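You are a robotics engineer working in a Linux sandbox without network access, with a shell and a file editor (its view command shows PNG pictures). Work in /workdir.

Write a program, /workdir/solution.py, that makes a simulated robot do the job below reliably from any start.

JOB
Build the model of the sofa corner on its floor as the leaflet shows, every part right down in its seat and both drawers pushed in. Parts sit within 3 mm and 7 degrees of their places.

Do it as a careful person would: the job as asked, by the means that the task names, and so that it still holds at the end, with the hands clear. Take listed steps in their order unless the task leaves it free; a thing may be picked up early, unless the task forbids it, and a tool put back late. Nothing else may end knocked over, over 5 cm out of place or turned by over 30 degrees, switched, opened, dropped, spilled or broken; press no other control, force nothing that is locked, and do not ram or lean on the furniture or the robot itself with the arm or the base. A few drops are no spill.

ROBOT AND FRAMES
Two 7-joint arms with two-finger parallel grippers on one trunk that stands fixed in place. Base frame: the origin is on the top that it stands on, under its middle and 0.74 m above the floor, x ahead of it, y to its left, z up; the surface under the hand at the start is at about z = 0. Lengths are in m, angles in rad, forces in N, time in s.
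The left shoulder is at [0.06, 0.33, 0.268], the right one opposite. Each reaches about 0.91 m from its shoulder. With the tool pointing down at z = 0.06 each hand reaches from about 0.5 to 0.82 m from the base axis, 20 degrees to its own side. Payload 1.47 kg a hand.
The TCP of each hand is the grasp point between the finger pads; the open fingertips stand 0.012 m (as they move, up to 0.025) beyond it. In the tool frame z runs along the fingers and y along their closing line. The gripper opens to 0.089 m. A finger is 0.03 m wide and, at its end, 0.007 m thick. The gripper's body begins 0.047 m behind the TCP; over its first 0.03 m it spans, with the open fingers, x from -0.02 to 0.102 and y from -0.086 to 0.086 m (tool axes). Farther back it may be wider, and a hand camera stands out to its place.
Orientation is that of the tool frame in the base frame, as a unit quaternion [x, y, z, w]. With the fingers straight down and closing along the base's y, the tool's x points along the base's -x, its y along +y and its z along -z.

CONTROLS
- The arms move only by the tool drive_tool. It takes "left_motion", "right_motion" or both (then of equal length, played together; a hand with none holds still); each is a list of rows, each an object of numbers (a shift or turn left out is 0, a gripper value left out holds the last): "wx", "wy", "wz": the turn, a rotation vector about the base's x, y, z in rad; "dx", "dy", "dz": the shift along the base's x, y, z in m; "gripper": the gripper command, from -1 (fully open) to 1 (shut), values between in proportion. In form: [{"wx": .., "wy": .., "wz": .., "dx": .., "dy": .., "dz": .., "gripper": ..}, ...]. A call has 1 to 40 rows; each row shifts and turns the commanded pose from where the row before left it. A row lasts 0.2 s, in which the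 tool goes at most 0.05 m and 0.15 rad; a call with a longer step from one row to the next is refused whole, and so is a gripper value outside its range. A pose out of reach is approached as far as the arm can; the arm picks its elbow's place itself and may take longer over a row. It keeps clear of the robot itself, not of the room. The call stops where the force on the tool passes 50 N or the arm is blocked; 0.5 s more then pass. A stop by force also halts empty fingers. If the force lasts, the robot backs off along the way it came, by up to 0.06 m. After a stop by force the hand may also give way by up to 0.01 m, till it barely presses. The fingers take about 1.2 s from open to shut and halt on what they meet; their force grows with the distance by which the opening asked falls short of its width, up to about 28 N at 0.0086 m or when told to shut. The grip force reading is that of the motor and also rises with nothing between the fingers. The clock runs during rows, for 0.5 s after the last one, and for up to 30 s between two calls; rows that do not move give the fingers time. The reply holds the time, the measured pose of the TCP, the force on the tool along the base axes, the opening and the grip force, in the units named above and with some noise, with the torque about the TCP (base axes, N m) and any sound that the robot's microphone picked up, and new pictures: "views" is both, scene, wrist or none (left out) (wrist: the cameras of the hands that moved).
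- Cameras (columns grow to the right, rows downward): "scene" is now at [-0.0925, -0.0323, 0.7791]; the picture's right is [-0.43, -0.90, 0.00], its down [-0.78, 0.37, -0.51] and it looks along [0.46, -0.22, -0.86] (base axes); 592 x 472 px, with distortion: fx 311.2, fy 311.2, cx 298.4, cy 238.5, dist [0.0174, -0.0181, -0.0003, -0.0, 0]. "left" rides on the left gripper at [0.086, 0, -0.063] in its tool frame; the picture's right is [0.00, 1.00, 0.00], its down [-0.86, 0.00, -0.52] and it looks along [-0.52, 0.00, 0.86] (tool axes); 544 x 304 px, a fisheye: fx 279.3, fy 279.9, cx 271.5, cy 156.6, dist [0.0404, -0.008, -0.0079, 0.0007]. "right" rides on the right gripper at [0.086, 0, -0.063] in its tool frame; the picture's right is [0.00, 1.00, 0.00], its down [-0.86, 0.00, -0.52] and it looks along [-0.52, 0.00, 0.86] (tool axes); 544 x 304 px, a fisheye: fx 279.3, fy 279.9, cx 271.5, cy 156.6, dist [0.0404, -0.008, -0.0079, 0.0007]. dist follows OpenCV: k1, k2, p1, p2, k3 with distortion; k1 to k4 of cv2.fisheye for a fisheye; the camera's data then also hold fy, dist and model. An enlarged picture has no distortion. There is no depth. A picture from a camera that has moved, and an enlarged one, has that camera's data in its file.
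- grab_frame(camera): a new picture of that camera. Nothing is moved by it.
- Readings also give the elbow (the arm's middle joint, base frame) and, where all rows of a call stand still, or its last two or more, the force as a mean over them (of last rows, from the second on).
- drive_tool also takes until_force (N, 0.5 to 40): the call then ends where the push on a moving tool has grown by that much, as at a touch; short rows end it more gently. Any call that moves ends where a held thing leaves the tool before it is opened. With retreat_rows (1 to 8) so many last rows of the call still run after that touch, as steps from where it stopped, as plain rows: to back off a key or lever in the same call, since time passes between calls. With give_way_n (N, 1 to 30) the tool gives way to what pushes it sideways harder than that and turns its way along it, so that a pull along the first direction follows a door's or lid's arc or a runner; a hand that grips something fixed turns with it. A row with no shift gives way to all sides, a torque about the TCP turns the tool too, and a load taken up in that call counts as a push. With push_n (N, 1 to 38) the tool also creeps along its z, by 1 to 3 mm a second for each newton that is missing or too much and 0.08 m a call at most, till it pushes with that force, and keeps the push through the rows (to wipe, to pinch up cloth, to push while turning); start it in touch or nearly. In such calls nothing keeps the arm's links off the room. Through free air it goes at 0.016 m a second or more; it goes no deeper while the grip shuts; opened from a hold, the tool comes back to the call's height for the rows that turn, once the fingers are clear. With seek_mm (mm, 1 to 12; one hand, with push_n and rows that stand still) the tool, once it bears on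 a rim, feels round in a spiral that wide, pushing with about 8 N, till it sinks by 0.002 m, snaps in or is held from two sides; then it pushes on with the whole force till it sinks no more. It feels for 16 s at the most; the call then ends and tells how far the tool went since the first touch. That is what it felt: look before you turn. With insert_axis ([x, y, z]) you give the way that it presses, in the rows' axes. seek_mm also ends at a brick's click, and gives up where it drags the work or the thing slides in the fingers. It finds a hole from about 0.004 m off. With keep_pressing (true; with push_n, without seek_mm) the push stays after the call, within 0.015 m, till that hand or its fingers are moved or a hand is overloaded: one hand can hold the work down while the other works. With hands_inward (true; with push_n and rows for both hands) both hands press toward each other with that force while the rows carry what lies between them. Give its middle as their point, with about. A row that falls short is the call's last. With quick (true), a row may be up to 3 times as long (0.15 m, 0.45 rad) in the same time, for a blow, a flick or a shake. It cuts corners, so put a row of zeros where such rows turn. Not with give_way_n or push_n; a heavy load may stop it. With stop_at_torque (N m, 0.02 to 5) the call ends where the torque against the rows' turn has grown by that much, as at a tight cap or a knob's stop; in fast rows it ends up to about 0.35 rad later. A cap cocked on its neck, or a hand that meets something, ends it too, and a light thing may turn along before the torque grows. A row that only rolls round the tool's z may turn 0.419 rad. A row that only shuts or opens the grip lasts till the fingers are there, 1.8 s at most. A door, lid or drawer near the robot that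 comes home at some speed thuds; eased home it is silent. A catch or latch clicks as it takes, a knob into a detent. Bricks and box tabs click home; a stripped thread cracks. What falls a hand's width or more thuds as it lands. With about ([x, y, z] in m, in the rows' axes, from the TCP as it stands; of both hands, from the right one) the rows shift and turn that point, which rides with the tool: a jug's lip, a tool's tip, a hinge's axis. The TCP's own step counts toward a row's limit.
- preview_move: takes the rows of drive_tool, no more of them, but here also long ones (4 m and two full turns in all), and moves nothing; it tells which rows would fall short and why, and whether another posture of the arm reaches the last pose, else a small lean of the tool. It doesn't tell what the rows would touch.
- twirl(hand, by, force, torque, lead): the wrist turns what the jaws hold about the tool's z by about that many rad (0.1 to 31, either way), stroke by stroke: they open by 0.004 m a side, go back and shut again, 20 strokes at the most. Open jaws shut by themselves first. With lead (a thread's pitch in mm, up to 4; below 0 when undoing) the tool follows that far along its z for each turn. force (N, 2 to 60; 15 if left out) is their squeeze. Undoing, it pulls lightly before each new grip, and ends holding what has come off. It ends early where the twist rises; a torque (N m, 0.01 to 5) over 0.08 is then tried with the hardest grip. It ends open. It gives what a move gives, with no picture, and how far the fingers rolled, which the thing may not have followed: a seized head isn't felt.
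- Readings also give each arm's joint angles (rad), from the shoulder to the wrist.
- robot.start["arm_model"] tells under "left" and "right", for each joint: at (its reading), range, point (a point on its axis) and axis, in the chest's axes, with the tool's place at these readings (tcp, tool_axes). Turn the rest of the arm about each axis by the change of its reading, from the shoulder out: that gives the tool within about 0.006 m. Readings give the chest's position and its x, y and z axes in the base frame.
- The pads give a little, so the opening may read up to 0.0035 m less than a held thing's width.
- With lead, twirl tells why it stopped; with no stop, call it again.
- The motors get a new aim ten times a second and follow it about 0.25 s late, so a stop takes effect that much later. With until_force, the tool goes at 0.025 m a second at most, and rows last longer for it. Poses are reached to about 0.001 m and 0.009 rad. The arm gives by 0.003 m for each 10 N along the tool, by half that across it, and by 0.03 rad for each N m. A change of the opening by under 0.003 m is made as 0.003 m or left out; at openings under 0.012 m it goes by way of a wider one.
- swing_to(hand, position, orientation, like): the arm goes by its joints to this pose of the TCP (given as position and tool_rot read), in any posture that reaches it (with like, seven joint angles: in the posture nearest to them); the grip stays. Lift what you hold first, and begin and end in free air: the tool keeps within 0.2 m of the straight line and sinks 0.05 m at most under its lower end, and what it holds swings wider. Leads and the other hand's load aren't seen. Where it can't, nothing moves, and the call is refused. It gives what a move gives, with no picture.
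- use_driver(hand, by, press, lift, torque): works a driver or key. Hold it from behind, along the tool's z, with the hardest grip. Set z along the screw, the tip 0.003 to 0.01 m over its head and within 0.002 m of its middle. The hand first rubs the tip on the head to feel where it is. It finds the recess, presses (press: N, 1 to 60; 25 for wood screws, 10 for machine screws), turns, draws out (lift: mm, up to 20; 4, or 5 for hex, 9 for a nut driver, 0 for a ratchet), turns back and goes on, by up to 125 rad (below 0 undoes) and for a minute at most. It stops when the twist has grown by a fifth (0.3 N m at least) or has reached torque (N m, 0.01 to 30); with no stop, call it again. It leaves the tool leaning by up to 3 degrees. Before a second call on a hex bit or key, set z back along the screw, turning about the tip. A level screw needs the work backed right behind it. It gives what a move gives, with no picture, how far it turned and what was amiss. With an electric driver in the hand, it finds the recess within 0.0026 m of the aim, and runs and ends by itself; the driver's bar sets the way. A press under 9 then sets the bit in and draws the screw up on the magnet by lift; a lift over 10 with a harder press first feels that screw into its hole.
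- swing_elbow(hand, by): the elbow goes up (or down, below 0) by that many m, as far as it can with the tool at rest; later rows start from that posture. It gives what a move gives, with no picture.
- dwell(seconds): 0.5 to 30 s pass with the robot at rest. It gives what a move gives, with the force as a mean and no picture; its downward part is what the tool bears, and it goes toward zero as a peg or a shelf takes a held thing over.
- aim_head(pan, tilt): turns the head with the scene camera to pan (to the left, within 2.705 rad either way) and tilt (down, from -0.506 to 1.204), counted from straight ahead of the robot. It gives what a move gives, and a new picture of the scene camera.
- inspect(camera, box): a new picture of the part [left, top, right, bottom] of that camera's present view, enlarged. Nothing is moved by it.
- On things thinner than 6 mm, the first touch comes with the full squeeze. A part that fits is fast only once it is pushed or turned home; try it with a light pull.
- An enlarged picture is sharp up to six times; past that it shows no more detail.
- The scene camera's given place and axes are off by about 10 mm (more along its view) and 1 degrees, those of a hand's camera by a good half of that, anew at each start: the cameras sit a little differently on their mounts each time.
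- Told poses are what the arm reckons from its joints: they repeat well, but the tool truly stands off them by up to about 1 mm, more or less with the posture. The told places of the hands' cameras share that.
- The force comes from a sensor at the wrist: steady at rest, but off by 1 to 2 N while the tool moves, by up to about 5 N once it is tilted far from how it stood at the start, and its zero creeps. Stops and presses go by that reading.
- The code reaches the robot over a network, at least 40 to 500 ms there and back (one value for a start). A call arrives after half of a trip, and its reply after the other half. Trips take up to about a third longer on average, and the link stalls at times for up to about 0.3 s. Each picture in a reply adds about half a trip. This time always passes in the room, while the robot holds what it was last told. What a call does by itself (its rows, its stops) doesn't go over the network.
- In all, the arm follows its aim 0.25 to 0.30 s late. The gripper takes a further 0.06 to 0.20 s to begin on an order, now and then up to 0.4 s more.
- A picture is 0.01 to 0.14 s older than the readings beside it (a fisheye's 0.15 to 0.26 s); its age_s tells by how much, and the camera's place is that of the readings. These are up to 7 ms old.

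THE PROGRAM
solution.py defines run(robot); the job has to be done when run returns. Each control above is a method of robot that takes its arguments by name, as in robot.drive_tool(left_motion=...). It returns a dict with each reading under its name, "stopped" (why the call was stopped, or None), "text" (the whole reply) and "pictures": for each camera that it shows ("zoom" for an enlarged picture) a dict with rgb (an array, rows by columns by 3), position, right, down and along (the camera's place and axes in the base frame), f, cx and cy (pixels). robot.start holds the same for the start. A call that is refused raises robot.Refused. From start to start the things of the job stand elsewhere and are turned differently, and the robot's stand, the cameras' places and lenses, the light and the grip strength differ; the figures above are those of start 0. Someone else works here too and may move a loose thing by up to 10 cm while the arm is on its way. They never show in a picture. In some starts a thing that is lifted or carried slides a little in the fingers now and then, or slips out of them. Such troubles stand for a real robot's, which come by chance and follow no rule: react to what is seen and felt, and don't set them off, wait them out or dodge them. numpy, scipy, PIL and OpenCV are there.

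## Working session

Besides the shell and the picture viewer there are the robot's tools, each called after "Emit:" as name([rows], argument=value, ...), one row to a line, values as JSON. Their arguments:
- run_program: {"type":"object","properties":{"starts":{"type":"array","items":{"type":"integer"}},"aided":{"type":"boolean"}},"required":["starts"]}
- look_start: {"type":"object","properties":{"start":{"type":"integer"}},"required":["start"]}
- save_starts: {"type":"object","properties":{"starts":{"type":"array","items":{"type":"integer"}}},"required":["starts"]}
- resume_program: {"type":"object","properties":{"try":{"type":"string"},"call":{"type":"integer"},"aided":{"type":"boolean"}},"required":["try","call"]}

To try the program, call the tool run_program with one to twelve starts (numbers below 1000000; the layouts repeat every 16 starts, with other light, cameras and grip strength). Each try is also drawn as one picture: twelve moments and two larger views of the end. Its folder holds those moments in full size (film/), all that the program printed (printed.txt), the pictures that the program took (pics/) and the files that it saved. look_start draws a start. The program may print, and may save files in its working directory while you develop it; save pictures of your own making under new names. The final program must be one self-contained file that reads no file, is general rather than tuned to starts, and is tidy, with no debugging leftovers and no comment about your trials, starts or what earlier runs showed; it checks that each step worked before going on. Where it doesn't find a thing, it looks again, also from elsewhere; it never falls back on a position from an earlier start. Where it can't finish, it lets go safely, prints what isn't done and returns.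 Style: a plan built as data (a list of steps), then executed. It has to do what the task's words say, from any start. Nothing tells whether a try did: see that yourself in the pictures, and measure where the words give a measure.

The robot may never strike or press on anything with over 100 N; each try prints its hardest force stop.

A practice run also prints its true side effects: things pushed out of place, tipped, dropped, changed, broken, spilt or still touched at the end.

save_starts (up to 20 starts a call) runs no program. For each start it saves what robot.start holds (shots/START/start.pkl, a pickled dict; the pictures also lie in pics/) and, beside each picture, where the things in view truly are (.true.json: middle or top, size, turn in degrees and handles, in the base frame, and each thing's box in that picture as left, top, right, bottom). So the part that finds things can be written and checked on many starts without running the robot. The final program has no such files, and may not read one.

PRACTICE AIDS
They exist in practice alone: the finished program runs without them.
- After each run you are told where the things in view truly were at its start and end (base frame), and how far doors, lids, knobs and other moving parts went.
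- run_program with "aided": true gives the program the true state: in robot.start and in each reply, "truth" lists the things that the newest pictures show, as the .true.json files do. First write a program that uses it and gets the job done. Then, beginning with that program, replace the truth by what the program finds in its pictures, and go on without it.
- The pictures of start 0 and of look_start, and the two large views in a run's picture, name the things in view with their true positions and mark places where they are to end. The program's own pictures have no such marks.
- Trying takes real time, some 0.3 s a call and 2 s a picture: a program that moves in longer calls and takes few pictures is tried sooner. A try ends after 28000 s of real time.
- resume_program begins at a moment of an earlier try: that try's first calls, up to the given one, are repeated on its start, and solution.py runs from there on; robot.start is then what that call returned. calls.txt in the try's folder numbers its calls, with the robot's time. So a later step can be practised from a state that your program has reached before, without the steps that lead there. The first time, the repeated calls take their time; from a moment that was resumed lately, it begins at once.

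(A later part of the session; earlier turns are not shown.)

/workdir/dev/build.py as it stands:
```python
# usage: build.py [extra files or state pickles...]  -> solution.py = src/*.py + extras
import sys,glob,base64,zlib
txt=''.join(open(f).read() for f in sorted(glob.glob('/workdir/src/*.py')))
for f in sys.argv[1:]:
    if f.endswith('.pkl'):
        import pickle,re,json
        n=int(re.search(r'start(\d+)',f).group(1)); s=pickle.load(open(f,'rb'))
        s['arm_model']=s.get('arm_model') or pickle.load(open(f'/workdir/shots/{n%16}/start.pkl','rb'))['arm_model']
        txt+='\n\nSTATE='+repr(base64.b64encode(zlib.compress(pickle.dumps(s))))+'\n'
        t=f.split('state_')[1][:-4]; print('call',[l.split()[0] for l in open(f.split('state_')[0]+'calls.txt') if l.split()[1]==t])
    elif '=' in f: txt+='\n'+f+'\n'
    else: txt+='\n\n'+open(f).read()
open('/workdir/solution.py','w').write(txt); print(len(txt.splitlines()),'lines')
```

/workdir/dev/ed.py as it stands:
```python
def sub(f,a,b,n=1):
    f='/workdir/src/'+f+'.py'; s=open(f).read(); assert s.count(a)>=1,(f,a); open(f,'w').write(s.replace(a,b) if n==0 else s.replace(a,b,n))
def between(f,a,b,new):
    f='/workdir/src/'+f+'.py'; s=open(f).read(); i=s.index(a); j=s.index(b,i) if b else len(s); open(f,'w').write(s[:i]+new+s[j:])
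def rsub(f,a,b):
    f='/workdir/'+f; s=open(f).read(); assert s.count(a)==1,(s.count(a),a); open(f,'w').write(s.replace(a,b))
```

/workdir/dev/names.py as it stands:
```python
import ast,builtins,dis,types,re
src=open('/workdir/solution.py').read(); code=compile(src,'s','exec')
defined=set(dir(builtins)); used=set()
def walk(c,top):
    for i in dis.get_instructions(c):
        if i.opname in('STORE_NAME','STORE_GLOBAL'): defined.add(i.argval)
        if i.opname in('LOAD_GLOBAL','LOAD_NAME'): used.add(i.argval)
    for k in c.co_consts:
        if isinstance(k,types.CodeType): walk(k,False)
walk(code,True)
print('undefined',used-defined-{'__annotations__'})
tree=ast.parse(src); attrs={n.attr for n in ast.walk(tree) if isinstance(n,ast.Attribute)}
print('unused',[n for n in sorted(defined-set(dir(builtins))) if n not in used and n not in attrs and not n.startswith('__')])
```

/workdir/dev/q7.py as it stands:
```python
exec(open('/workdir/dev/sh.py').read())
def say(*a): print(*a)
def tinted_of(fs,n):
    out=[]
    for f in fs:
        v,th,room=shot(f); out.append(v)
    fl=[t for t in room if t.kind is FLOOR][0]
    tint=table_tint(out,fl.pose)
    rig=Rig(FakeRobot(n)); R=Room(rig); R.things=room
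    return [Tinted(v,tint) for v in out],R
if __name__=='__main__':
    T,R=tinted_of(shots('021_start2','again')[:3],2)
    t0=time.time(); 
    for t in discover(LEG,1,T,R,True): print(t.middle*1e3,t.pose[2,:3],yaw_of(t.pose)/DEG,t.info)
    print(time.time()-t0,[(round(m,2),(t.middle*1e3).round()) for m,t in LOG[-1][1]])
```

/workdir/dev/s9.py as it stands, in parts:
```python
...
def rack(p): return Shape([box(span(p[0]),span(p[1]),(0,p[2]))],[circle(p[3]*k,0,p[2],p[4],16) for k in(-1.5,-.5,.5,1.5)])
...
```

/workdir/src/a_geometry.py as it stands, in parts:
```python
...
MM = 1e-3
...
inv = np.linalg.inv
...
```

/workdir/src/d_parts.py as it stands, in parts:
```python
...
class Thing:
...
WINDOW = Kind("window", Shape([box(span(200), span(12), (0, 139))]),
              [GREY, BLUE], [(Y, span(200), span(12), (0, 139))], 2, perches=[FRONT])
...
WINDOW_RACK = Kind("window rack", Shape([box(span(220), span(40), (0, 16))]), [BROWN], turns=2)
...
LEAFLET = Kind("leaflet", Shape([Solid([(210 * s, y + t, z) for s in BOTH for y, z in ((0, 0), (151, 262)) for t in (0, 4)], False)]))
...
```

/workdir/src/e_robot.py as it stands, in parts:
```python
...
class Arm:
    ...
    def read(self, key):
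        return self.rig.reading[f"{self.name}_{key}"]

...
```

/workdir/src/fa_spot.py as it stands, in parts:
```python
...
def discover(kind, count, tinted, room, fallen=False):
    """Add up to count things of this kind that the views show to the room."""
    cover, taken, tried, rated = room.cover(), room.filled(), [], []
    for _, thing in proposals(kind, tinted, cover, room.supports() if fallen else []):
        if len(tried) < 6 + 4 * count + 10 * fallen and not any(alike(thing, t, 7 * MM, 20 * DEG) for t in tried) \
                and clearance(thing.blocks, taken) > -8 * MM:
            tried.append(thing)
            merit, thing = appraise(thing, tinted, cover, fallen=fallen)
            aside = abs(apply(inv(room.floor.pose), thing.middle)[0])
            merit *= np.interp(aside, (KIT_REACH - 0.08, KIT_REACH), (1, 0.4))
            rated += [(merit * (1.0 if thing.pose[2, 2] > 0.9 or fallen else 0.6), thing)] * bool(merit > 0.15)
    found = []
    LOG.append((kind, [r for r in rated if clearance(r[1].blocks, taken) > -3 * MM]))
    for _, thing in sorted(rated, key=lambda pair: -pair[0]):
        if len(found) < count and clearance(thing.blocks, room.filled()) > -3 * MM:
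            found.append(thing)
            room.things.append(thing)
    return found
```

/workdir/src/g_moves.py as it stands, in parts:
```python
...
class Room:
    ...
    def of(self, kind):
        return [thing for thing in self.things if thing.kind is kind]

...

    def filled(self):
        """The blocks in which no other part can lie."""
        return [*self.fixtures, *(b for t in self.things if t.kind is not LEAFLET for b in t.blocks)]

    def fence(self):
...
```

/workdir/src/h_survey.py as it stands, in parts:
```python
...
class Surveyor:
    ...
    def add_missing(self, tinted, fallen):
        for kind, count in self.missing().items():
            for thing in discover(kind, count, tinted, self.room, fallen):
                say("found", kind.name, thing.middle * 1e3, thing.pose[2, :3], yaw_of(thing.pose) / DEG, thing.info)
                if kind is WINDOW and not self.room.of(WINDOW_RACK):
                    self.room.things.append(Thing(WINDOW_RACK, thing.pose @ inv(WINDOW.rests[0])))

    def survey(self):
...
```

View /workdir/runs/034_start1/pics/000_scene.png

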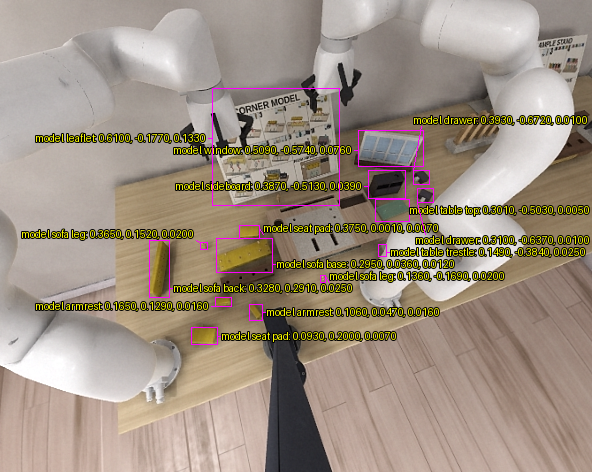

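```bash
cd /workdir; cat > /tmp/e2.py <<'EOF'
exec(open('/workdir/dev/ed.py').read())
sub('g_moves','''    def filled(self):
        """The blocks in which no other part can lie."""
        return [*self.fixtures, *(b for t in self.things if t.kind is not LEAFLET for b in t.blocks)]
''','''    def filled(self, kind):
        """The blocks in which no part of this kind can lie."""
        roomy = (LEAFLET, WINDOW_RACK) if kind is WINDOW else (LEAFLET,)
        return [*self.fixtures, *(b for t in self.things if t.kind not in roomy for b in t.blocks)]
''')
sub('fa_spot','room.filled()','room.filled(kind)',0)
sub('h_survey','''                if kind is WINDOW and not self.room.of(WINDOW_RACK):
                    self.room.things.append(Thing(WINDOW_RACK, thing.pose @ inv(WINDOW.rests[0])))
''','''                rack = thing.pose @ inv(WINDOW.rests[0])
                if kind is WINDOW and abs(rack[2, 3]) < 3 * MM and rack[2, 2] > 0.99:
                    self.room.things = [t for t in self.room.things if t.kind is not WINDOW_RACK] + [Thing(WINDOW_RACK, rack)]
''')
EOF
python /tmp/e2.py; python dev/build.py dev/x7.py; python dev/names.py; python dev/q7.py; cat dev/stat.py
```

```text
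2448 lines
undefined {'STATE'}
unused ['run']
[ 313.45 -154.     36.16] [-0.    0.99  0.11] -43.99685211309605 ([0.66, 0.52, 0.66], 0.96)
1.3689954280853271 [(np.float64(0.73), array([ 313., -154.,   36.]))]
import sys,glob,re
for run in sys.argv[1:]:
    for d in sorted(glob.glob(f'runs/{run}_start*')):
        try: L=open(d+'/log.txt').read().split('\n')
        except FileNotFoundError: continue
        step=None; out=[]; ins=0; firsts=0; carry=''
        for l in L:
            if l.startswith('== '): step=l[3:].split(' t ')[0]
            if l.startswith('carry'): carry=l[6:]; ins=0
            if l.startswith('insert'):
                ins+=1; s=float(l.split('short')[1].split()[0]); firsts+=ins==1
                if s>1.5: out.append(f'   {step}: try {ins} short {s:.1f} | {carry}')
            if l.startswith(('TROUBLE','DROP','GAVEUP')): out.append(f'   {step}: {l}')
        print(d,firsts,'insertions'); print('\n'.join(out))
```

Emit:
run_program(starts=[17,22,26,16,20,28,30,18,19,21,23,24])

```text
start 17: the program did not end by itself; ended at 310 s after 201 calls; force stops 0; side effects: none; picture: runs/035_start17/film.png
truly, at the start (base frame, m): model sofa leg middle [0.365, 0.152, 0.02], turned 170.0 degrees; model sofa leg middle [0.13, -0.056, 0.02], turned -151.0 degrees; model sofa leg middle [0.468, -0.131, 0.02], turned 126.0 degrees; model sofa leg middle [0.136, -0.169, 0.02], turned 99.0 degrees; model sofa base middle [0.295, 0.036, 0.012], turned -87.0 degrees; model seat pad middle [0.093, 0.2, 0.007], turned 69.0 degrees; model armrest middle [0.106, 0.047, 0.016], turned -70.0 degrees; model seat pad middle [0.375, 0.001, 0.007], turned -104.0 degrees; model armrest middle [0.165, 0.129, 0.016], turned -11.0 degrees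; model sofa back middle [0.328, 0.291, 0.025], turned -14.0 degrees; model table trestle middle [0.149, -0.384, 0.025], turned -95.0 degrees; model table trestle middle [0.173, -0.517, 0.025], turned -103.0 degrees; model table top middle [0.301, -0.503, 0.005], turned 94.0 degrees; model sideboard middle [0.387, -0.513, 0.039], turned -97.0 degrees; model drawer middle [0.31, -0.637, 0.01], turned -143.0 degrees; model drawer middle [0.393, -0.672, 0.01], turned -175.0 degrees
truly, at the end (base frame, m): model sofa leg middle [0.323, -0.154, 0.04], turned 173.0 degrees; model sofa leg middle [0.357, -0.287, 0.04], turned -136.0 degrees; model sofa leg middle [0.468, -0.131, 0.02], turned 126.0 degrees; model sofa leg middle [0.357, -0.155, 0.04], turned 114.0 degrees; model sofa base middle [0.295, 0.036, 0.012], turned -87.0 degrees; model seat pad middle [0.093, 0.2, 0.007], turned 69.0 degrees; model armrest middle [0.106, 0.047, 0.016], turned -70.0 degrees; model seat pad middle [0.375, 0.001, 0.007], turned -104.0 degrees; model armrest middle [0.165, 0.129, 0.016], turned -11.0 degrees; model sofa back middle [0.328, 0.291, 0.025], turned -14.0 degrees; model table trestle middle [0.149, -0.384, 0.025], turned -95.0 degrees; model table trestle middle [0.173, -0.517, 0.025], turned -103.0 degrees; model table top middle [0.301, -0.503, 0.005], turned 94.0 degrees; model lamp stand middle [0.238, -0.767, 0.056], turned -54.0 degrees; model lampshade middle [0.03, -0.573, 0.014], turned -107.0 degrees; model sideboard middle [0.387, -0.513, 0.039], turned -97.0 degrees
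left 5 [0.24 0.23 0.41 0.33 0.23]
right 5 [0.29 0.21 0.14 0.06 0.19]

start 22: the program ran to its end; ended at 1364 s after 733 calls; force stops 0; side effects: none; picture: runs/035_start22/film.png
truly, at the start (base frame, m): model sofa leg middle [0.27, 0.158, 0.02], turned 45.0 degrees; model sofa leg middle [0.145, -0.235, 0.02], turned -125.0 degrees; model sofa leg middle [0.138, 0.037, 0.02], turned -139.0 degrees; model sofa leg middle [0.355, 0.197, 0.02], turned 74.0 degrees; model sofa base middle [0.31, 0.043, 0.012], turned -85.0 degrees; model seat pad middle [0.561, 0.125, 0.007], turned -34.0 degrees; model armrest middle [0.233, 0.24, 0.016], turned 50.0 degrees; model seat pad middle [0.505, 0.038, 0.007], turned -162.0 degrees; model armrest middle [0.321, 0.209, 0.016], turned -2.0 degrees; model sofa back middle [0.408, 0.074, 0.025], turned -104.0 degrees; model table trestle middle [0.13, -0.41, 0.025], turned -76.0 degrees; model table trestle middle [0.224, -0.524, 0.025], turned -85.0 degrees; model table top middle [0.355, -0.512, 0.005], turned -113.0 degrees; model lamp stand middle [0.115, -0.524, 0.056], turned -11.0 degrees; model lampshade middle [0.159, -0.694, 0.014], turned 142.0 degrees; model sideboard middle [0.271, -0.658, 0.039], turned -80.0 degrees
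truly, at the end (base frame, m): model sofa leg middle [0.324, -0.286, 0.039], turned -15.0 degrees; model sofa leg middle [0.358, -0.154, 0.039], turned -153.0 degrees; model sofa leg middle [0.324, -0.154, 0.039], turned 174.0 degrees; model sofa leg middle [0.358, -0.286, 0.039], turned 74.0 degrees; model sofa base middle [0.341, -0.221, 0.064], turned -90.0 degrees; model seat pad middle [0.333, -0.188, 0.075], turned -90.0 degrees; model armrest middle [0.333, -0.146, 0.084], turned -90.0 degrees; model seat pad middle [0.333, -0.254, 0.075], turned 90.0 degrees; model armrest middle [0.334, -0.295, 0.084], turned -90.0 degrees; model sofa back middle [0.363, -0.221, 0.093], turned -90.0 degrees; model table trestle middle [0.246, -0.252, 0.045], turned 90.0 degrees; model table trestle middle [0.246, -0.188, 0.045], turned -90.0 degrees; model table top middle [0.247, -0.22, 0.067], turned -90.0 degrees; model lamp stand middle [0.362, -0.1, 0.076], turned 94.0 degrees; model lampshade middle [0.362, -0.1, 0.134], turned -114.0 degrees; model sideboard middle [0.367, -0.372, 0.059], turned -90.0 degrees
left 5 [0.28 0.23 0.19 0.18 0.23]
right 5 [0.22 0.2  0.14]
On the way with the trestle: the right arm was stopped: stopped in row 32 (right hand): the held thing left the tool; the commanded pose is now the measured one.
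right trestle: the trestle slipped out of the fingers.
On the way with the drawer: the right arm was stopped: stopped in row 17 (right hand): the held thing left the tool; the commanded pose is now the measured one.
right drawer: the drawer slipped out of the fingers.
1358 s
The model is built.

start 26: the program ran to its end; ended at 931 s after 384 calls; force stops 0; side effects: none; picture: runs/035_start26/film.png
truly, at the start (base frame, m): model sofa leg middle [0.063, -0.155, 0.02], turned 144.0 degrees; model sofa leg middle [0.151, -0.295, 0.006], turned 125.0 degrees; model sofa leg middle [0.421, 0.041, 0.02], turned 147.0 degrees; model sofa leg middle [0.108, 0.111, 0.02], turned 60.0 degrees; model sofa base middle [0.34, 0.08, 0.012], turned -92.0 degrees; model seat pad middle [0.445, 0.187, 0.007], turned -106.0 degrees; model armrest middle [0.347, 0.23, 0.016], turned 27.0 degrees; model seat pad middle [0.475, -0.251, 0.007], turned -67.0 degrees; model armrest middle [0.171, 0.205, 0.016], turned 137.0 degrees; model sofa back middle [0.479, 0.024, 0.025], turned 80.0 degrees; model table trestle middle [0.115, -0.404, 0.025], turned -94.0 degrees; model table trestle middle [0.194, -0.55, 0.025], turned -78.0 degrees; model table top middle [0.297, -0.508, 0.005], turned -97.0 degrees; model lamp stand middle [0.409, -0.779, 0.056], turned 57.0 degrees; model lampshade middle [0.141, -0.706, 0.014], turned 153.0 degrees; model sideboard middle [0.1, -0.571, 0.039], turned 70.0 degrees
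truly, at the end (base frame, m): model sofa leg middle [0.357, -0.154, 0.04], turned -112.0 degrees; model sofa leg middle [0.151, -0.295, 0.006], turned 125.0 degrees; model sofa leg middle [0.323, -0.155, 0.04], turned 132.0 degrees; model sofa leg middle [0.357, -0.286, 0.04], turned -15.0 degrees; model sofa base middle [0.34, 0.08, 0.012], turned -92.0 degrees; model seat pad middle [0.445, 0.187, 0.007], turned -106.0 degrees; model armrest middle [0.347, 0.23, 0.016], turned 27.0 degrees; model seat pad middle [0.475, -0.251, 0.007], turned -67.0 degrees; model armrest middle [0.171, 0.205, 0.016], turned 137.0 degrees; model sofa back middle [0.479, 0.024, 0.025], turned 80.0 degrees; model table trestle middle [0.115, -0.404, 0.025], turned -94.0 degrees; model table trestle middle [0.194, -0.55, 0.025], turned -78.0 degrees; model table top middle [0.297, -0.508, 0.005], turned -97.0 degrees; model lamp stand middle [0.409, -0.779, 0.056], turned 57.0 degrees; model lampshade middle [0.141, -0.706, 0.014], turned 153.0 degrees; model sideboard middle [0.1, -0.571, 0.039], turned 70.0 degrees
left 5 [0.39 0.57 0.23 0.22 0.38]
right 5 [0.55 0.4  0.36 0.26 0.41]
front right leg: the leg can't be taken as it was seen.
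front right leg: the leg can't be taken as it was seen.
front right leg: the leg can't be taken as it was seen.
front right leg: the leg can't be taken as it was seen.
front right leg: the leg can't be taken as it was seen.
front right leg: the leg can't be taken as it was seen.
front right leg: the leg can't be taken as it was seen.
front right leg: the leg can't be taken as it was seen.
front right leg: the leg can't be taken as it was seen.
front right leg: the leg can't be taken as it was seen.
Stopped: the front right leg could not be put in its seat.
1390 s
Not done: front right leg, sofa base, left seat pad, right seat pad, sofa back, left armrest, right armrest, left trestle, right trestle, table top, lamp stand, lampshade, sideboard, vase, left drawer, right drawer, window.

start 16: the program ran to its end; ended at 1285 s after 621 calls; force stops 0; side effects: none; picture: runs/035_start16/film.png
truly, at the start (base frame, m): model sofa leg middle [0.103, -0.178, 0.02], turned -41.0 degrees; model sofa leg middle [0.363, -0.011, 0.02], turned -155.0 degrees; model sofa leg middle [0.365, 0.296, 0.02], turned -65.0 degrees; model sofa leg middle [0.581, 0.06, 0.02], turned -95.0 degrees; model sofa base middle [0.294, 0.036, 0.012], turned -88.0 degrees; model seat pad middle [0.435, 0.094, 0.007], turned -94.0 degrees; model armrest middle [0.161, 0.176, 0.016], turned -69.0 degrees; model seat pad middle [0.44, 0.01, 0.007], turned -35.0 degrees; model armrest middle [0.265, 0.18, 0.016], turned -81.0 degrees; model sofa back middle [0.452, -0.23, 0.025], turned -90.0 degrees; model table trestle middle [0.134, -0.47, 0.025], turned -86.0 degrees; model table trestle middle [0.209, -0.496, 0.025], turned -58.0 degrees; model table top middle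 [0.13, -0.715, 0.005], turned -74.0 degrees; model lamp stand middle [0.374, -0.65, 0.056], turned 41.0 degrees; model lampshade middle [0.143, -0.549, 0.014], turned 105.0 degrees; model sideboard middle [0.328, -0.55, 0.039], turned 128.0 degrees
truly, at the end (base frame, m): model sofa leg middle [0.358, -0.285, 0.039], turned 175.0 degrees; model sofa leg middle [0.323, -0.285, 0.039], turned -77.0 degrees; model sofa leg middle [0.323, -0.154, 0.039], turned -155.0 degrees; model sofa base middle [0.341, -0.219, 0.064], turned -90.0 degrees; model seat pad middle [0.333, -0.186, 0.075], turned -90.0 degrees; model armrest middle [0.332, -0.294, 0.084], turned -90.0 degrees; model seat pad middle [0.333, -0.252, 0.075], turned -90.0 degrees; model armrest middle [0.332, -0.143, 0.084], turned -90.0 degrees; model sofa back middle [0.362, -0.219, 0.093], turned -90.0 degrees; model table trestle middle [0.246, -0.252, 0.045], turned 90.0 degrees; model table trestle middle [0.246, -0.188, 0.045], turned 90.0 degrees; model table top middle [0.345, -0.472, 0.005], turned -7.0 degrees; model lamp stand middle [0.374, -0.65, 0.056], turned 41.0 degrees; model lampshade middle [0.143, -0.549, 0.014], turned 105.0 degrees; model sideboard middle [0.328, -0.55, 0.039], turned 128.0 degrees; model drawer middle [0.627, -0.586, 0.01], turned 102.0 degrees
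left 5 [0.2  0.14 0.18 0.17 0.12]
right 6 [0.48 0.3  0.5  0.32 0.43 0.22]
On the way with the table top: the right arm was stopped: stopped in row 19 (right hand): the held thing left the tool; the commanded pose is now the measured one.
table top: the table top slipped out of the fingers.
table top: the table top can't be taken as it was seen.
table top: the table top can't be taken as it was seen.
table top: the table top can't be taken as it was seen.
table top: the table top can't be taken as it was seen.
table top: the table top can't be taken as it was seen.
table top: the table top can't be taken as it was seen.
table top: the table top can't be taken as it was seen.
table top: the table top can't be taken as it was seen.
table top: the table top can't be taken as it was seen.
Stopped: the table top could not be put in its seat.
1432 s
Not done: table top, lamp stand, lampshade, sideboard, vase, left drawer, right drawer, window.

start 20: the program ran to its end; ended at 1348 s after 917 calls; force stops 0; side effects: none; picture: runs/035_start20/film.png
truly, at the start (base frame, m): model sofa leg middle [0.425, 0.297, 0.02], turned 161.0 degrees; model sofa leg middle [0.332, 0.465, 0.02], turned -76.0 degrees; model sofa leg middle [0.435, 0.361, 0.02], turned -34.0 degrees; model sofa leg middle [0.161, 0.322, 0.02], turned -122.0 degrees; model sofa base middle [0.318, 0.351, 0.012], turned -103.0 degrees; model seat pad middle [0.206, 0.516, 0.007], turned 77.0 degrees; model armrest middle [0.29, 0.507, 0.016], turned 122.0 degrees; model seat pad middle [0.133, 0.204, 0.007], turned -151.0 degrees; model armrest middle [0.473, 0.117, 0.016], turned 160.0 degrees; model sofa back middle [0.508, 0.452, 0.025], turned 88.0 degrees; model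 table trestle middle [0.153, -0.095, 0.025], turned -75.0 degrees; model table trestle middle [0.208, -0.25, 0.025], turned -94.0 degrees; model table top middle [0.069, -0.144, 0.005], turned 99.0 degrees; model lamp stand middle [0.234, -0.205, 0.056], turned -166.0 degrees; model lampshade middle [0.361, -0.447, 0.014], turned -4.0 degrees; model sideboard middle [0.477, -0.032, 0.039], turned 89.0 degrees
truly, at the end (base frame, m): model sofa leg middle [0.324, 0.013, 0.039], turned 131.0 degrees; model sofa leg middle [0.357, 0.014, 0.039], turned -151.0 degrees; model sofa leg middle [0.324, 0.146, 0.039], turned -78.0 degrees; model sofa leg middle [0.357, 0.146, 0.039], turned -152.0 degrees; model sofa base middle [0.341, 0.079, 0.064], turned -90.0 degrees; model seat pad middle [0.332, 0.047, 0.075], turned 90.0 degrees; model armrest middle [0.333, 0.155, 0.084], turned 90.0 degrees; model seat pad middle [0.333, 0.112, 0.075], turned -90.0 degrees; model armrest middle [0.332, 0.004, 0.084], turned 90.0 degrees; model sofa back middle [0.362, 0.079, 0.093], turned -90.0 degrees; model table trestle middle [0.246, 0.112, 0.045], turned -90.0 degrees; model table trestle middle [0.247, 0.048, 0.045], turned -90.0 degrees; model table top middle [0.246, 0.08, 0.067], turned -90.0 degrees; model lamp stand middle [0.362, 0.2, 0.076], turned -121.0 degrees; model lampshade middle [0.362, 0.2, 0.134], turned 72.0 degrees; model sideboard middle [0.422, -0.072, 0.05], turned -89.0 degrees
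right 6 [0.34 0.21 0.18 0.14 0.7  0.27]
left 5 [0.45 0.38 0.26 0.18 0.27]
sofa base: the base has been moved.
On the way to the table top: the left arm was stopped: stopped in row 5 (left hand): the arm was blocked (arm near the other arm); the commanded pose is now the measured one.
table top: the left hand can't reach the table top that way.
right drawer: the drawer is not to be seen in its seat.
Stopped: no drawer is to be seen.
1580 s
Not done: right drawer, window.

start 28: the program ran to its end; ended at 1742 s after 1064 calls; force stops 0; side effects: none; picture: runs/035_start28/film.png
truly, at the start (base frame, m): model sofa leg middle [0.091, 0.124, 0.02], turned -144.0 degrees; model sofa leg middle [0.249, 0.25, 0.02], turned 66.0 degrees; model sofa leg middle [0.205, 0.425, 0.02], turned 124.0 degrees; model sofa leg middle [0.423, 0.26, 0.02], turned -93.0 degrees; model sofa base middle [0.3, 0.295, 0.012], turned -90.0 degrees; model seat pad middle [0.492, 0.049, 0.007], turned 80.0 degrees; model armrest middle [0.47, 0.519, 0.016], turned 81.0 degrees; model seat pad middle [0.435, 0.411, 0.007], turned 84.0 degrees; model armrest middle [0.37, 0.291, 0.016], turned 144.0 degrees; model sofa back middle [0.564, 0.327, 0.025], turned -87.0 degrees; model table trestle middle [0.339, -0.204, 0.025], turned -87.0 degrees; model table trestle middle [0.227, -0.272, 0.025], turned -67.0 degrees; model table top middle [0.554, -0.483, 0.005], turned 85.0 degrees; model lamp stand middle [0.157, -0.271, 0.056], turned 123.0 degrees; model lampshade middle [0.387, -0.545, 0.014], turned 26.0 degrees; model sideboard middle [0.126, -0.119, 0.039], turned -135.0 degrees
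truly, at the end (base frame, m): model sofa leg middle [0.358, -0.036, 0.039], turned 94.0 degrees; model sofa leg middle [0.324, -0.036, 0.039], turned 67.0 degrees; model sofa leg middle [0.357, 0.096, 0.039], turned 49.0 degrees; model sofa leg middle [0.324, 0.096, 0.039], turned -108.0 degrees; model sofa base middle [0.34, 0.029, 0.064], turned -90.0 degrees; model seat pad middle [0.332, -0.003, 0.075], turned -90.0 degrees; model armrest middle [0.332, 0.104, 0.084], turned 90.0 degrees; model seat pad middle [0.332, 0.062, 0.075], turned 90.0 degrees; model armrest middle [0.333, -0.046, 0.084], turned 90.0 degrees; model sofa back middle [0.361, 0.028, 0.093], turned -90.0 degrees; model table trestle middle [0.246, 0.062, 0.045], turned -90.0 degrees; model table trestle middle [0.245, -0.002, 0.05], turned 91.0 degrees; model table top middle [0.554, -0.483, 0.005], turned 85.0 degrees; model lamp stand middle [0.157, -0.271, 0.056], turned 123.0 degrees; model lampshade middle [0.387, -0.545, 0.014], turned 26.0 degrees; model sideboard middle [0.126, -0.119, 0.039], turned -135.0 degrees
left 5 [0.22 0.34 0.24 0.25 0.19]
right 6 [0.16 0.4  0.27 0.17 0.36 0.18]
right trestle: the trestle is not to be seen in its seat.
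right trestle: the trestle can't be taken as it was seen.
right trestle: the trestle can't be taken as it was seen.
right trestle: the trestle is not where it was seen.
right trestle: the trestle can't be taken as it was seen.
right trestle: the trestle is not where it was seen.
right trestle: the trestle is not where it was seen.
right trestle: the trestle is not where it was seen.
right trestle: the trestle is not where it was seen.
right trestle: the trestle can't be taken as it was seen.
Stopped: the right trestle could not be put in its seat.
1757 s
Not done: right trestle, table top, lamp stand, lampshade, sideboard, vase, left drawer, right drawer, window.

start 30: the program ran to its end; ended at 1236 s after 768 calls; force stops 0; side effects: none; picture: runs/035_start30/film.png
truly, at the start (base frame, m): model sofa leg middle [0.478, -0.164, 0.02], turned -134.0 degrees; model sofa leg middle [0.24, 0.171, 0.02], turned -30.0 degrees; model sofa leg middle [0.016, -0.125, 0.02], turned -117.0 degrees; model sofa leg middle [0.117, 0.175, 0.02], turned -114.0 degrees; model sofa base middle [0.319, 0.091, 0.012], turned 95.0 degrees; model seat pad middle [0.164, 0.239, 0.007], turned -59.0 degrees; model armrest middle [0.386, 0.189, 0.016], turned 178.0 degrees; model seat pad middle [0.108, 0.075, 0.007], turned 175.0 degrees; model armrest middle [0.481, -0.099, 0.016], turned -157.0 degrees; model sofa back middle [0.465, 0.111, 0.025], turned 5.0 degrees; model table trestle middle [0.151, -0.412, 0.025], turned -103.0 degrees; model table trestle middle [0.31, -0.543, 0.025], turned -91.0 degrees; model table top middle [0.121, -0.626, 0.005], turned -47.0 degrees; model lamp stand middle [0.38, -0.482, 0.056], turned -46.0 degrees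; model lampshade middle [0.288, -0.783, 0.014], turned -41.0 degrees; model sideboard middle [0.335, -0.593, 0.039], turned -6.0 degrees
truly, at the end (base frame, m): model sofa leg middle [0.324, -0.286, 0.039], turned -164.0 degrees; model sofa leg middle [0.324, -0.154, 0.039], turned -75.0 degrees; model sofa base middle [0.341, -0.219, 0.064], turned -90.0 degrees; model seat pad middle [0.333, -0.251, 0.075], turned -90.0 degrees; model armrest middle [0.332, -0.294, 0.084], turned 89.0 degrees; model seat pad middle [0.333, -0.186, 0.075], turned 90.0 degrees; model armrest middle [0.332, -0.144, 0.084], turned -90.0 degrees; model sofa back middle [0.362, -0.219, 0.093], turned -90.0 degrees; model table trestle middle [0.246, -0.252, 0.045], turned 89.0 degrees; model table trestle middle [0.246, -0.188, 0.045], turned -90.0 degrees; model table top middle [0.246, -0.22, 0.067], turned 90.0 degrees; model lamp stand middle [0.362, -0.1, 0.076], turned 44.0 degrees; model lampshade middle [0.362, -0.1, 0.134], turned 33.0 degrees; model sideboard middle [0.367, -0.372, 0.059], turned -90.0 degrees; model drawer middle [0.358, -0.348, 0.076], turned -90.0 degrees; model drawer middle [0.358, -0.396, 0.076], turned -91.0 degrees
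left 5 [0.24 0.64 0.4  0.36 0.36]
right 4 [0.56 0.7  0.12 0.23]
right trestle: the trestle is not where it was seen.
right trestle: the trestle can't be taken as it was seen.
right trestle: the trestle can't be taken as it was seen.
right trestle: the trestle is not where it was seen.
1445 s
The model is built.

start 18: the program ran to its end; ended at 1582 s after 1045 calls; force stops 0; side effects: none; picture: runs/035_start18/film.png
truly, at the start (base frame, m): model sofa leg middle [0.078, 0.147, 0.02], turned 157.0 degrees; model sofa leg middle [0.338, 0.259, 0.02], turned 160.0 degrees; model sofa leg middle [0.388, 0.183, 0.02], turned 52.0 degrees; model sofa leg middle [0.326, 0.184, 0.02], turned -147.0 degrees; model sofa base middle [0.3, 0.032, 0.012], turned -88.0 degrees; model seat pad middle [0.382, -0.023, 0.007], turned -175.0 degrees; model armrest middle [0.153, -0.075, 0.016], turned -153.0 degrees; model seat pad middle [0.549, 0.0, 0.007], turned 9.0 degrees; model armrest middle [0.397, 0.045, 0.016], turned -106.0 degrees; model sofa back middle [0.552, 0.144, 0.025], turned -161.0 degrees; model table trestle middle [0.116, -0.428, 0.025], turned -94.0 degrees; model table trestle middle [0.215, -0.559, 0.025], turned -123.0 degrees; model table top middle [0.109, -0.51, 0.005], turned -135.0 degrees; model lamp stand middle [0.59, -0.668, 0.056], turned 77.0 degrees; model lampshade middle [0.162, -0.623, 0.014], turned -169.0 degrees; model sideboard middle [0.344, -0.514, 0.039], turned -28.0 degrees
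truly, at the end (base frame, m): model sofa leg middle [0.322, -0.286, 0.039], turned 132.0 degrees; model sofa leg middle [0.357, -0.286, 0.039], turned 11.0 degrees; model sofa leg middle [0.323, -0.154, 0.039], turned -176.0 degrees; model sofa base middle [0.341, -0.22, 0.064], turned -90.0 degrees; model seat pad middle [0.333, -0.187, 0.075], turned -90.0 degrees; model armrest middle [0.333, -0.144, 0.084], turned -91.0 degrees; model seat pad middle [0.333, -0.253, 0.075], turned -91.0 degrees; model armrest middle [0.332, -0.295, 0.084], turned -91.0 degrees; model sofa back middle [0.362, -0.219, 0.093], turned -91.0 degrees; model table trestle middle [0.246, -0.252, 0.045], turned 90.0 degrees; model table trestle middle [0.246, -0.188, 0.045], turned -90.0 degrees; model table top middle [0.247, -0.22, 0.067], turned 90.0 degrees; model lamp stand middle [0.389, 0.057, 0.011], turned 39.0 degrees; model lampshade middle [0.362, -0.099, 0.044], turned 151.0 degrees; model sideboard middle [0.344, -0.514, 0.039], turned -28.0 degrees; model drawer middle [0.378, -0.608, 0.01], turned 3.0 degrees
left 5 [0.36 0.35 0.24 0.31 0.25]
right 5 [0.27 0.33 0.55 0.2  0.2 ]
right trestle: the trestle is not where it was seen.
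lampshade: the lampshade is not to be seen in its seat.
lampshade: the left hand can't seat the lampshade that way.
lampshade: the lampshade is not to be seen in its seat.
lampshade: the lampshade is not to be seen in its seat.
Stopped: no lampshade is to be seen.
1576 s
Not done: lampshade, sideboard, vase, left drawer, right drawer, window.

start 19: the program ran to its end; ended at 1275 s after 779 calls; force stops 0; side effects: none; picture: runs/035_start19/film.png
truly, at the start (base frame, m): model sofa leg middle [0.446, 0.23, 0.02], turned 29.0 degrees; model sofa leg middle [0.079, 0.167, 0.02], turned 50.0 degrees; model sofa leg middle [0.121, 0.23, 0.02], turned -71.0 degrees; model sofa leg middle [0.449, 0.314, 0.02], turned 83.0 degrees; model sofa base middle [0.294, 0.256, 0.012], turned -96.0 degrees; model seat pad middle [0.388, 0.433, 0.007], turned -112.0 degrees; model armrest middle [0.56, 0.263, 0.016], turned 63.0 degrees; model seat pad middle [0.382, 0.191, 0.007], turned 87.0 degrees; model armrest middle [0.548, 0.323, 0.016], turned -32.0 degrees; model sofa back middle [0.478, 0.116, 0.025], turned 94.0 degrees; model table trestle middle [0.16, -0.243, 0.025], turned -129.0 degrees; model table trestle middle [0.287, -0.282, 0.025], turned -109.0 degrees; model table top middle [0.069, -0.143, 0.005], turned -85.0 degrees; model lamp stand middle [0.281, -0.48, 0.056], turned -138.0 degrees; model lampshade middle [0.195, -0.323, 0.014], turned -139.0 degrees; model sideboard middle [0.586, -0.373, 0.039], turned -85.0 degrees
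truly, at the end (base frame, m): model sofa leg middle [0.323, 0.046, 0.039], turned 29.0 degrees; model sofa leg middle [0.358, -0.086, 0.039], turned 7.0 degrees; model sofa leg middle [0.358, 0.046, 0.039], turned -87.0 degrees; model sofa leg middle [0.324, -0.087, 0.039], turned 67.0 degrees; model sofa base middle [0.341, -0.021, 0.064], turned -90.0 degrees; model seat pad middle [0.333, -0.054, 0.075], turned -90.0 degrees; model armrest middle [0.333, 0.055, 0.084], turned 90.0 degrees; model seat pad middle [0.333, 0.011, 0.075], turned 90.0 degrees; model armrest middle [0.333, -0.096, 0.084], turned -90.0 degrees; model sofa back middle [0.363, -0.021, 0.093], turned -90.0 degrees; model table trestle middle [0.246, -0.052, 0.045], turned -90.0 degrees; model table trestle middle [0.246, 0.012, 0.045], turned -90.0 degrees; model table top middle [0.247, -0.02, 0.067], turned -91.0 degrees; model lamp stand middle [0.363, 0.1, 0.076], turned -45.0 degrees; model lampshade middle [0.363, 0.101, 0.134], turned -154.0 degrees; model sideboard middle [0.366, -0.172, 0.059], turned -90.0 degrees
left 5 [0.35 0.22 0.18 0.17 0.19]
right 6 [0.29 0.33 0.23 0.3  0.25 0.2 ]
On the way with the pad: the left arm was stopped: stopped in row 12 (left hand): the held thing left the tool; the commanded pose is now the measured one.
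left seat pad: the pad slipped out of the fingers.
On the way with the back: the left arm was stopped: stopped in row 4 (left hand): the held thing left the tool; the commanded pose is now the measured one.
sofa back: the back slipped out of the fingers.
On the way with the armrest: the left arm was stopped: stopped in row 19 (left hand): the held thing left the tool; the commanded pose is now the measured one.
right armrest: the armrest slipped out of the fingers.
1396 s
The model is built.

start 21: the program did not end by itself; ended at 323 s after 194 calls; force stops 0; side effects: none; picture: runs/035_start21/film.png
truly, at the start (base frame, m): model sofa leg middle [0.227, 0.218, 0.02], turned -65.0 degrees; model sofa leg middle [0.112, -0.18, 0.02], turned 147.0 degrees; model sofa leg middle [0.046, -0.182, 0.02], turned -52.0 degrees; model sofa leg middle [0.082, 0.027, 0.02], turned 98.0 degrees; model sofa base middle [0.413, 0.233, 0.012], turned 156.0 degrees; model seat pad middle [0.426, -0.187, 0.007], turned 154.0 degrees; model armrest middle [0.122, 0.11, 0.016], turned 60.0 degrees; model seat pad middle [0.248, 0.021, 0.007], turned -133.0 degrees; model armrest middle [0.299, -0.061, 0.016], turned -56.0 degrees; model sofa back middle [0.376, 0.062, 0.025], turned -104.0 degrees; model table trestle middle [0.177, -0.526, 0.025], turned -68.0 degrees; model table trestle middle [0.177, -0.609, 0.025], turned -79.0 degrees; model table top middle [0.032, -0.531, 0.005], turned -64.0 degrees; model lamp stand middle [0.147, -0.687, 0.056], turned 134.0 degrees; model lampshade middle [0.421, -0.486, 0.014], turned -96.0 degrees; model sideboard middle [0.27, -0.552, 0.039], turned -176.0 degrees
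truly, at the end (base frame, m): model sofa leg middle [0.307, -0.335, 0.04], turned -141.0 degrees; model sofa leg middle [0.273, -0.204, 0.04], turned 178.0 degrees; model sofa leg middle [0.307, -0.204, 0.04], turned 8.0 degrees; model sofa leg middle [0.082, 0.027, 0.02], turned 98.0 degrees; model sofa base middle [0.413, 0.233, 0.012], turned 156.0 degrees; model seat pad middle [0.426, -0.187, 0.007], turned 154.0 degrees; model armrest middle [0.122, 0.11, 0.016], turned 60.0 degrees; model seat pad middle [0.248, 0.021, 0.007], turned -133.0 degrees; model armrest middle [0.299, -0.061, 0.016], turned -56.0 degrees; model sofa back middle [0.376, 0.062, 0.025], turned -104.0 degrees; model table trestle middle [0.177, -0.526, 0.025], turned -68.0 degrees; model table trestle middle [0.177, -0.609, 0.025], turned -79.0 degrees; model table top middle [0.032, -0.531, 0.005], turned -64.0 degrees; model lamp stand middle [0.147, -0.687, 0.056], turned 134.0 degrees; model lampshade middle [0.421, -0.486, 0.014], turned -96.0 degrees; model sideboard middle [0.27, -0.552, 0.039], turned -176.0 degrees
left 5 [0.2  0.45 0.25 0.3  0.51]
right 4 [0.63 0.79 0.32 0.13]

start 23: the program ran to its end; ended at 1042 s after 708 calls; force stops 0; side effects: none; picture: runs/035_start23/film.png
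truly, at the start (base frame, m): model sofa leg middle [0.132, 0.116, 0.02], turned -154.0 degrees; model sofa leg middle [0.066, 0.191, 0.02], turned -37.0 degrees; model sofa leg middle [0.361, 0.408, 0.02], turned 96.0 degrees; model sofa leg middle [0.291, 0.448, 0.02], turned -87.0 degrees; model sofa base middle [0.312, 0.247, 0.012], turned -105.0 degrees; model seat pad middle [0.472, 0.45, 0.007], turned -102.0 degrees; model armrest middle [0.23, 0.389, 0.016], turned 135.0 degrees; model seat pad middle [0.464, 0.115, 0.007], turned 88.0 degrees; model armrest middle [0.361, 0.475, 0.016], turned 30.0 degrees; model sofa back middle [0.541, 0.295, 0.025], turned -142.0 degrees; model table trestle middle [0.128, -0.142, 0.025], turned -92.0 degrees; model table trestle middle [0.185, -0.335, 0.025], turned -69.0 degrees; model table top middle [0.307, -0.302, 0.005], turned -83.0 degrees; model lampshade middle [0.254, -0.481, 0.014], turned -132.0 degrees; model sideboard middle [0.394, -0.325, 0.039], turned -100.0 degrees; model drawer middle [0.349, -0.449, 0.01], turned -81.0 degrees
truly, at the end (base frame, m): model sofa leg middle [0.323, 0.046, 0.039], turned 160.0 degrees; model sofa leg middle [0.323, -0.086, 0.039], turned 65.0 degrees; model sofa leg middle [0.358, -0.086, 0.039], turned -176.0 degrees; model sofa base middle [0.341, -0.021, 0.064], turned -90.0 degrees; model seat pad middle [0.333, 0.011, 0.075], turned -90.0 degrees; model armrest middle [0.333, 0.055, 0.084], turned 90.0 degrees; model seat pad middle [0.333, -0.053, 0.075], turned 90.0 degrees; model armrest middle [0.333, -0.097, 0.084], turned -90.0 degrees; model sofa back middle [0.363, -0.02, 0.093], turned -90.0 degrees; model table trestle middle [0.247, -0.052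, 0.045], turned -90.0 degrees; model table trestle middle [0.246, 0.013, 0.045], turned 90.0 degrees; model table top middle [0.247, -0.02, 0.067], turned -90.0 degrees; model lamp stand middle [0.362, 0.1, 0.076], turned 149.0 degrees; model lampshade middle [0.363, 0.1, 0.134], turned -46.0 degrees; model sideboard middle [0.367, -0.172, 0.059], turned -90.0 degrees; model drawer middle [0.358, -0.197, 0.076], turned -89.0 degrees
left 5 [0.25 0.21 0.16 0.17 0.14]
right 5 [0.41 0.24 0.46 0.42 0.2 ]
On the way with the back: the left arm was stopped: stopped in row 5 (left hand): the held thing left the tool; the commanded pose is now the measured one.
sofa back: the back slipped out of the fingers.
right armrest: the armrest is not to be seen in its seat.
1250 s
The model is built.

start 24: the program ran to its end; ended at 1223 s after 675 calls; force stops 0; side effects: none; picture: runs/035_start24/film.png
truly, at the start (base frame, m): model sofa leg middle [0.17, 0.207, 0.02], turned 166.0 degrees; model sofa leg middle [0.496, -0.056, 0.02], turned 74.0 degrees; model sofa leg middle [0.165, -0.001, 0.02], turned 58.0 degrees; model sofa leg middle [0.336, -0.034, 0.02], turned 161.0 degrees; model sofa base middle [0.32, 0.089, 0.012], turned 66.0 degrees; model seat pad middle [0.459, 0.136, 0.007], turned 93.0 degrees; model armrest middle [0.16, 0.116, 0.016], turned -22.0 degrees; model seat pad middle [0.477, -0.152, 0.007], turned 1.0 degrees; model armrest middle [0.456, 0.219, 0.016], turned 19.0 degrees; model sofa back middle [0.567, 0.027, 0.025], turned -74.0 degrees; model table trestle middle [0.235, -0.47, 0.025], turned -77.0 degrees; model table trestle middle [0.159, -0.467, 0.025], turned -54.0 degrees; model table top middle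 [0.379, -0.538, 0.005], turned -90.0 degrees; model lamp stand middle [0.291, -0.567, 0.056], turned -53.0 degrees; model lampshade middle [0.214, -0.618, 0.014], turned 13.0 degrees; model sideboard middle [0.114, -0.592, 0.039], turned -100.0 degrees
truly, at the end (base frame, m): model sofa leg middle [0.358, -0.153, 0.039], turned 106.0 degrees; model sofa leg middle [0.323, -0.286, 0.039], turned 58.0 degrees; model sofa leg middle [0.358, -0.286, 0.039], turned -2.0 degrees; model sofa leg middle [0.323, -0.154, 0.039], turned 130.0 degrees; model sofa base middle [0.341, -0.219, 0.064], turned -90.0 degrees; model seat pad middle [0.333, -0.186, 0.075], turned 90.0 degrees; model armrest middle [0.332, -0.144, 0.084], turned -90.0 degrees; model seat pad middle [0.333, -0.253, 0.075], turned -90.0 degrees; model armrest middle [0.333, -0.294, 0.084], turned 90.0 degrees; model sofa back middle [0.362, -0.219, 0.093], turned -90.0 degrees; model table trestle middle [0.246, -0.188, 0.045], turned -90.0 degrees; model table trestle middle [0.246, -0.252, 0.045], turned 90.0 degrees; model table top middle [0.247, -0.22, 0.067], turned -90.0 degrees; model lamp stand middle [0.362, -0.099, 0.076], turned 37.0 degrees; model lampshade middle [0.363, -0.099, 0.134], turned 118.0 degrees; model sideboard middle [0.367, -0.372, 0.059], turned -90.0 degrees
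left 5 [0.25 0.49 0.26 0.12 0.41]
right 5 [0.65 0.41 0.33 0.26 0.12]
lampshade: the lampshade has been moved.
right drawer: the drawer is not to be seen in its seat.
1218 s
The model is built.
```

```bash
cd /workdir; for n in 17 21; do echo "--- $n"; tail -5 runs/035_start$n/log.txt; tail -3 runs/035_start$n/calls.txt | cut -c1-200; cat runs/035_start$n/printed.txt | tail -5; done; nproc; free -g
```

```text
--- 17
floor [-0.27 -0.39 -0.38  0.76 -0.53  1.62] [0.15 0.11 0.19] 0.94 0.36
insert False short -0.23 off [ 0.26  0.1  -0.23 -0.01 -3.47  0.45] [ 2.4 -0.1  1.9]
floor [-0.1  -0.39 -0.46  1.43 -0.53  1.84] [0.14 0.12 0.23] 0.91 0.36
after [-0.03 -0.2  -0.16 -1.17  0.63  0.  ] 0.96 0.73
== front right leg t 309.50 640
199 308.2 s drive_tool
200 309.5 s drive_tool
201 309.6 s inspect
left 5 [0.24 0.23 0.41 0.33 0.23]
right 5 [0.29 0.21 0.14 0.06 0.19]
--- 21
floor [0.46 1.26 0.18 0.24 0.36 4.07] [0.14 0.11 0.19] 0.96 0.38
insert False short -0.47 off [ 0.2  -0.31 -0.47 -4.51 -0.97 -3.  ] [-0.5  1.2  3.3]
floor [ 0.22  0.89 -0.06  0.16  0.15  3.63] [0.13 0.13 0.23] 0.93 0.35
after [ 0.41  0.22 -0.27 -3.94  2.62  0.  ] 0.98 0.73
== front right leg t 322.90 695
192 321.6 s drive_tool
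193 322.9 s drive_tool
194 323.0 s inspect
left 5 [0.2  0.45 0.25 0.3  0.51]
right 4 [0.63 0.79 0.32 0.13]
2
               total        used        free      shared  buff/cache   available
Mem:               3           0           2           0           1           3
Swap:              0           0           0
```

```bash
cd /workdir; python dev/stat.py 035 | cut -c1-170 | grep -v "can't be taken\|not where"
```

```text
runs/035_start16 12 insertions
   front right leg: try 1 short 8.4 | R from [364. 295.  19.] w13 t-0/-0 m9/9 h[0, 0, 18] so22
   left trestle: try 1 short 13.8 | R from [ 209. -495.   25.] w48 t-15/-15 m9/5 h[4, 0, 21] so22
   table top: TROUBLE the table top slipped out of the fingers
runs/035_start17 3 insertions
   front left leg: try 1 short 8.0 | L from [366. 152.  20.] w13 t-0/-0 m9/9 h[0, 0, 18] so22
runs/035_start18 18 insertions
   right seat pad: try 1 short 1.8 | R from [549.  -0.   7.] w41 t0/0 m9/9 h[-4, 0, 7] so20
   lamp stand: try 1 short 11.4 | R from [ 589. -668.   56.] w12 t-0/-0 m9/9 h[0, 0, 82] so22
   lamp stand: try 2 short 12.0 | R from [ 589. -668.   56.] w12 t-0/-0 m9/9 h[0, 0, 82] so22
   lamp stand: try 3 short 11.8 | R from [ 589. -668.   56.] w12 t-0/-0 m9/9 h[0, 0, 82] so22
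   lampshade: TROUBLE the lampshade is not to be seen in its seat
   lampshade: try 1 short 22.3 | L from [401.  45.  18.] w36 t-28/60 m9/9 h[0, 7, 10] so24
   lampshade: try 2 short 22.6 | L from [401.  45.  18.] w36 t-28/60 m9/9 h[0, 7, 10] so24
   lampshade: try 3 short 22.8 | L from [401.  45.  18.] w36 t-28/60 m9/9 h[0, 7, 10] so24
   lampshade: try 4 short 22.5 | L from [401.  45.  18.] w36 t-28/60 m9/9 h[0, 7, 10] so24
   lampshade: try 5 short 22.7 | L from [401.  45.  18.] w36 t-28/60 m9/9 h[0, 7, 10] so24
   lampshade: try 6 short 22.6 | L from [401.  45.  18.] w36 t-28/60 m9/9 h[0, 7, 10] so24
   lampshade: try 7 short 22.5 | L from [401.  45.  18.] w36 t-28/60 m9/9 h[0, 7, 10] so24
   lampshade: try 8 short 22.6 | L from [401.  45.  18.] w36 t-28/60 m9/9 h[0, 7, 10] so24
   lampshade: TROUBLE the left hand can't seat the lampshade that way
   lampshade: TROUBLE the lampshade is not to be seen in its seat
   lampshade: TROUBLE the lampshade is not to be seen in its seat
runs/035_start19 20 insertions
   left seat pad: TROUBLE the pad slipped out of the fingers
   sofa back: TROUBLE the back slipped out of the fingers
   right armrest: TROUBLE the armrest slipped out of the fingers
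   sideboard: try 1 short 8.2 | R from [ 585. -373.   39.] w40 t0/0 m9/9 h[0, 0, 59] so22
runs/035_start20 19 insertions
   rear left leg: try 1 short 8.7 | L from [161. 321.  20.] w13 t-30/-30 m9/9 h[0, 2, 23] so22
   front left leg: try 1 short 7.0 | L from [434. 361.  20.] w13 t-0/-0 m9/9 h[0, 0, 18] so22
   sofa base: TROUBLE the base has been moved
   table top: TROUBLE the left hand can't reach the table top that way
   left drawer: try 1 short 31.7 | R from [ 348. -362.   10.] w12 t-0/-0 m9/9 h[0, -30, 3] so47
   left drawer: try 2 short 31.0 | R from [ 348. -362.   10.] w12 t-0/-0 m9/9 h[0, -30, 3] so47
   left drawer: try 3 short 33.8 | R from [ 348. -362.   10.] w12 t-0/-0 m9/9 h[0, -30, 3] so47
   left drawer: try 4 short 29.3 | R from [ 348. -362.   10.] w12 t-0/-0 m9/9 h[0, -30, 3] so47
   left drawer: try 5 short 31.3 | R from [ 348. -362.   10.] w12 t-0/-0 m9/9 h[0, -30, 3] so47
   left drawer: try 6 short 9.5 | R from [ 348. -362.   10.] w12 t-0/-0 m9/9 h[0, -30, 3] so47
   right drawer: TROUBLE the drawer is not to be seen in its seat
runs/035_start21 3 insertions

runs/035_start22 20 insertions
   right trestle: TROUBLE the trestle slipped out of the fingers
   left drawer: try 1 short 32.7 | R from [ 285. -805.   10.] w12 t-0/-0 m9/9 h[0, -30, 3] so47
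   right drawer: TROUBLE the drawer slipped out of the fingers
   window: try 1 short 8.2 | R from [ 494. -608.   76.] w12 t-0/-0 m9/9 h[0, 0, 121] so22
   window: try 2 short 5.3 | R from [ 494. -608.   76.] w12 t-0/-0 m9/9 h[0, 0, 121] so22
runs/035_start23 20 insertions
   sofa back: TROUBLE the back slipped out of the fingers
   right armrest: TROUBLE the armrest is not to be seen in its seat
   sideboard: try 1 short 9.3 | R from [ 394. -324.   39.] w40 t-0/-0 m9/9 h[0, 0, 59] so22
   sideboard: try 2 short 8.3 | R from [ 394. -324.   39.] w40 t-0/-0 m9/9 h[0, 0, 59] so22
   vase: try 1 short 6.2 | R from [ 670. -287.   18.] w19 t-30/-30 m5/9 h[0, 1, 17] so19
   vase: try 2 short 7.5 | R from [ 670. -287.   18.] w19 t-30/-30 m5/9 h[0, 1, 17] so19
   vase: try 3 short 7.3 | R from [ 670. -287.   18.] w19 t-30/-30 m5/9 h[0, 1, 17] so19
runs/035_start24 20 insertions
   front right leg: try 1 short 7.4 | R from [496. -55.  20.] w13 t-0/-0 m9/9 h[0, 0, 18] so22
   lampshade: TROUBLE the lampshade has been moved
   right drawer: TROUBLE the drawer is not to be seen in its seat
runs/035_start26 3 insertions
runs/035_start28 12 insertions
   right trestle: try 1 short 3.6 | R from [ 226. -273.   25.] w12 t-30/-30 m9/9 h[0, 6, 27] so22
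   right trestle: TROUBLE the trestle is not to be seen in its seat
runs/035_start30 20 insertions
   right drawer: try 1 short 31.5 | R from [ 393. -678.   10.] w12 t-0/-0 m9/9 h[0, -30, 3] so47
   window: try 1 short 9.6 | R from [ 463. -562.   76.] w12 t-0/-0 m9/9 h[0, 0, 121] so22
```

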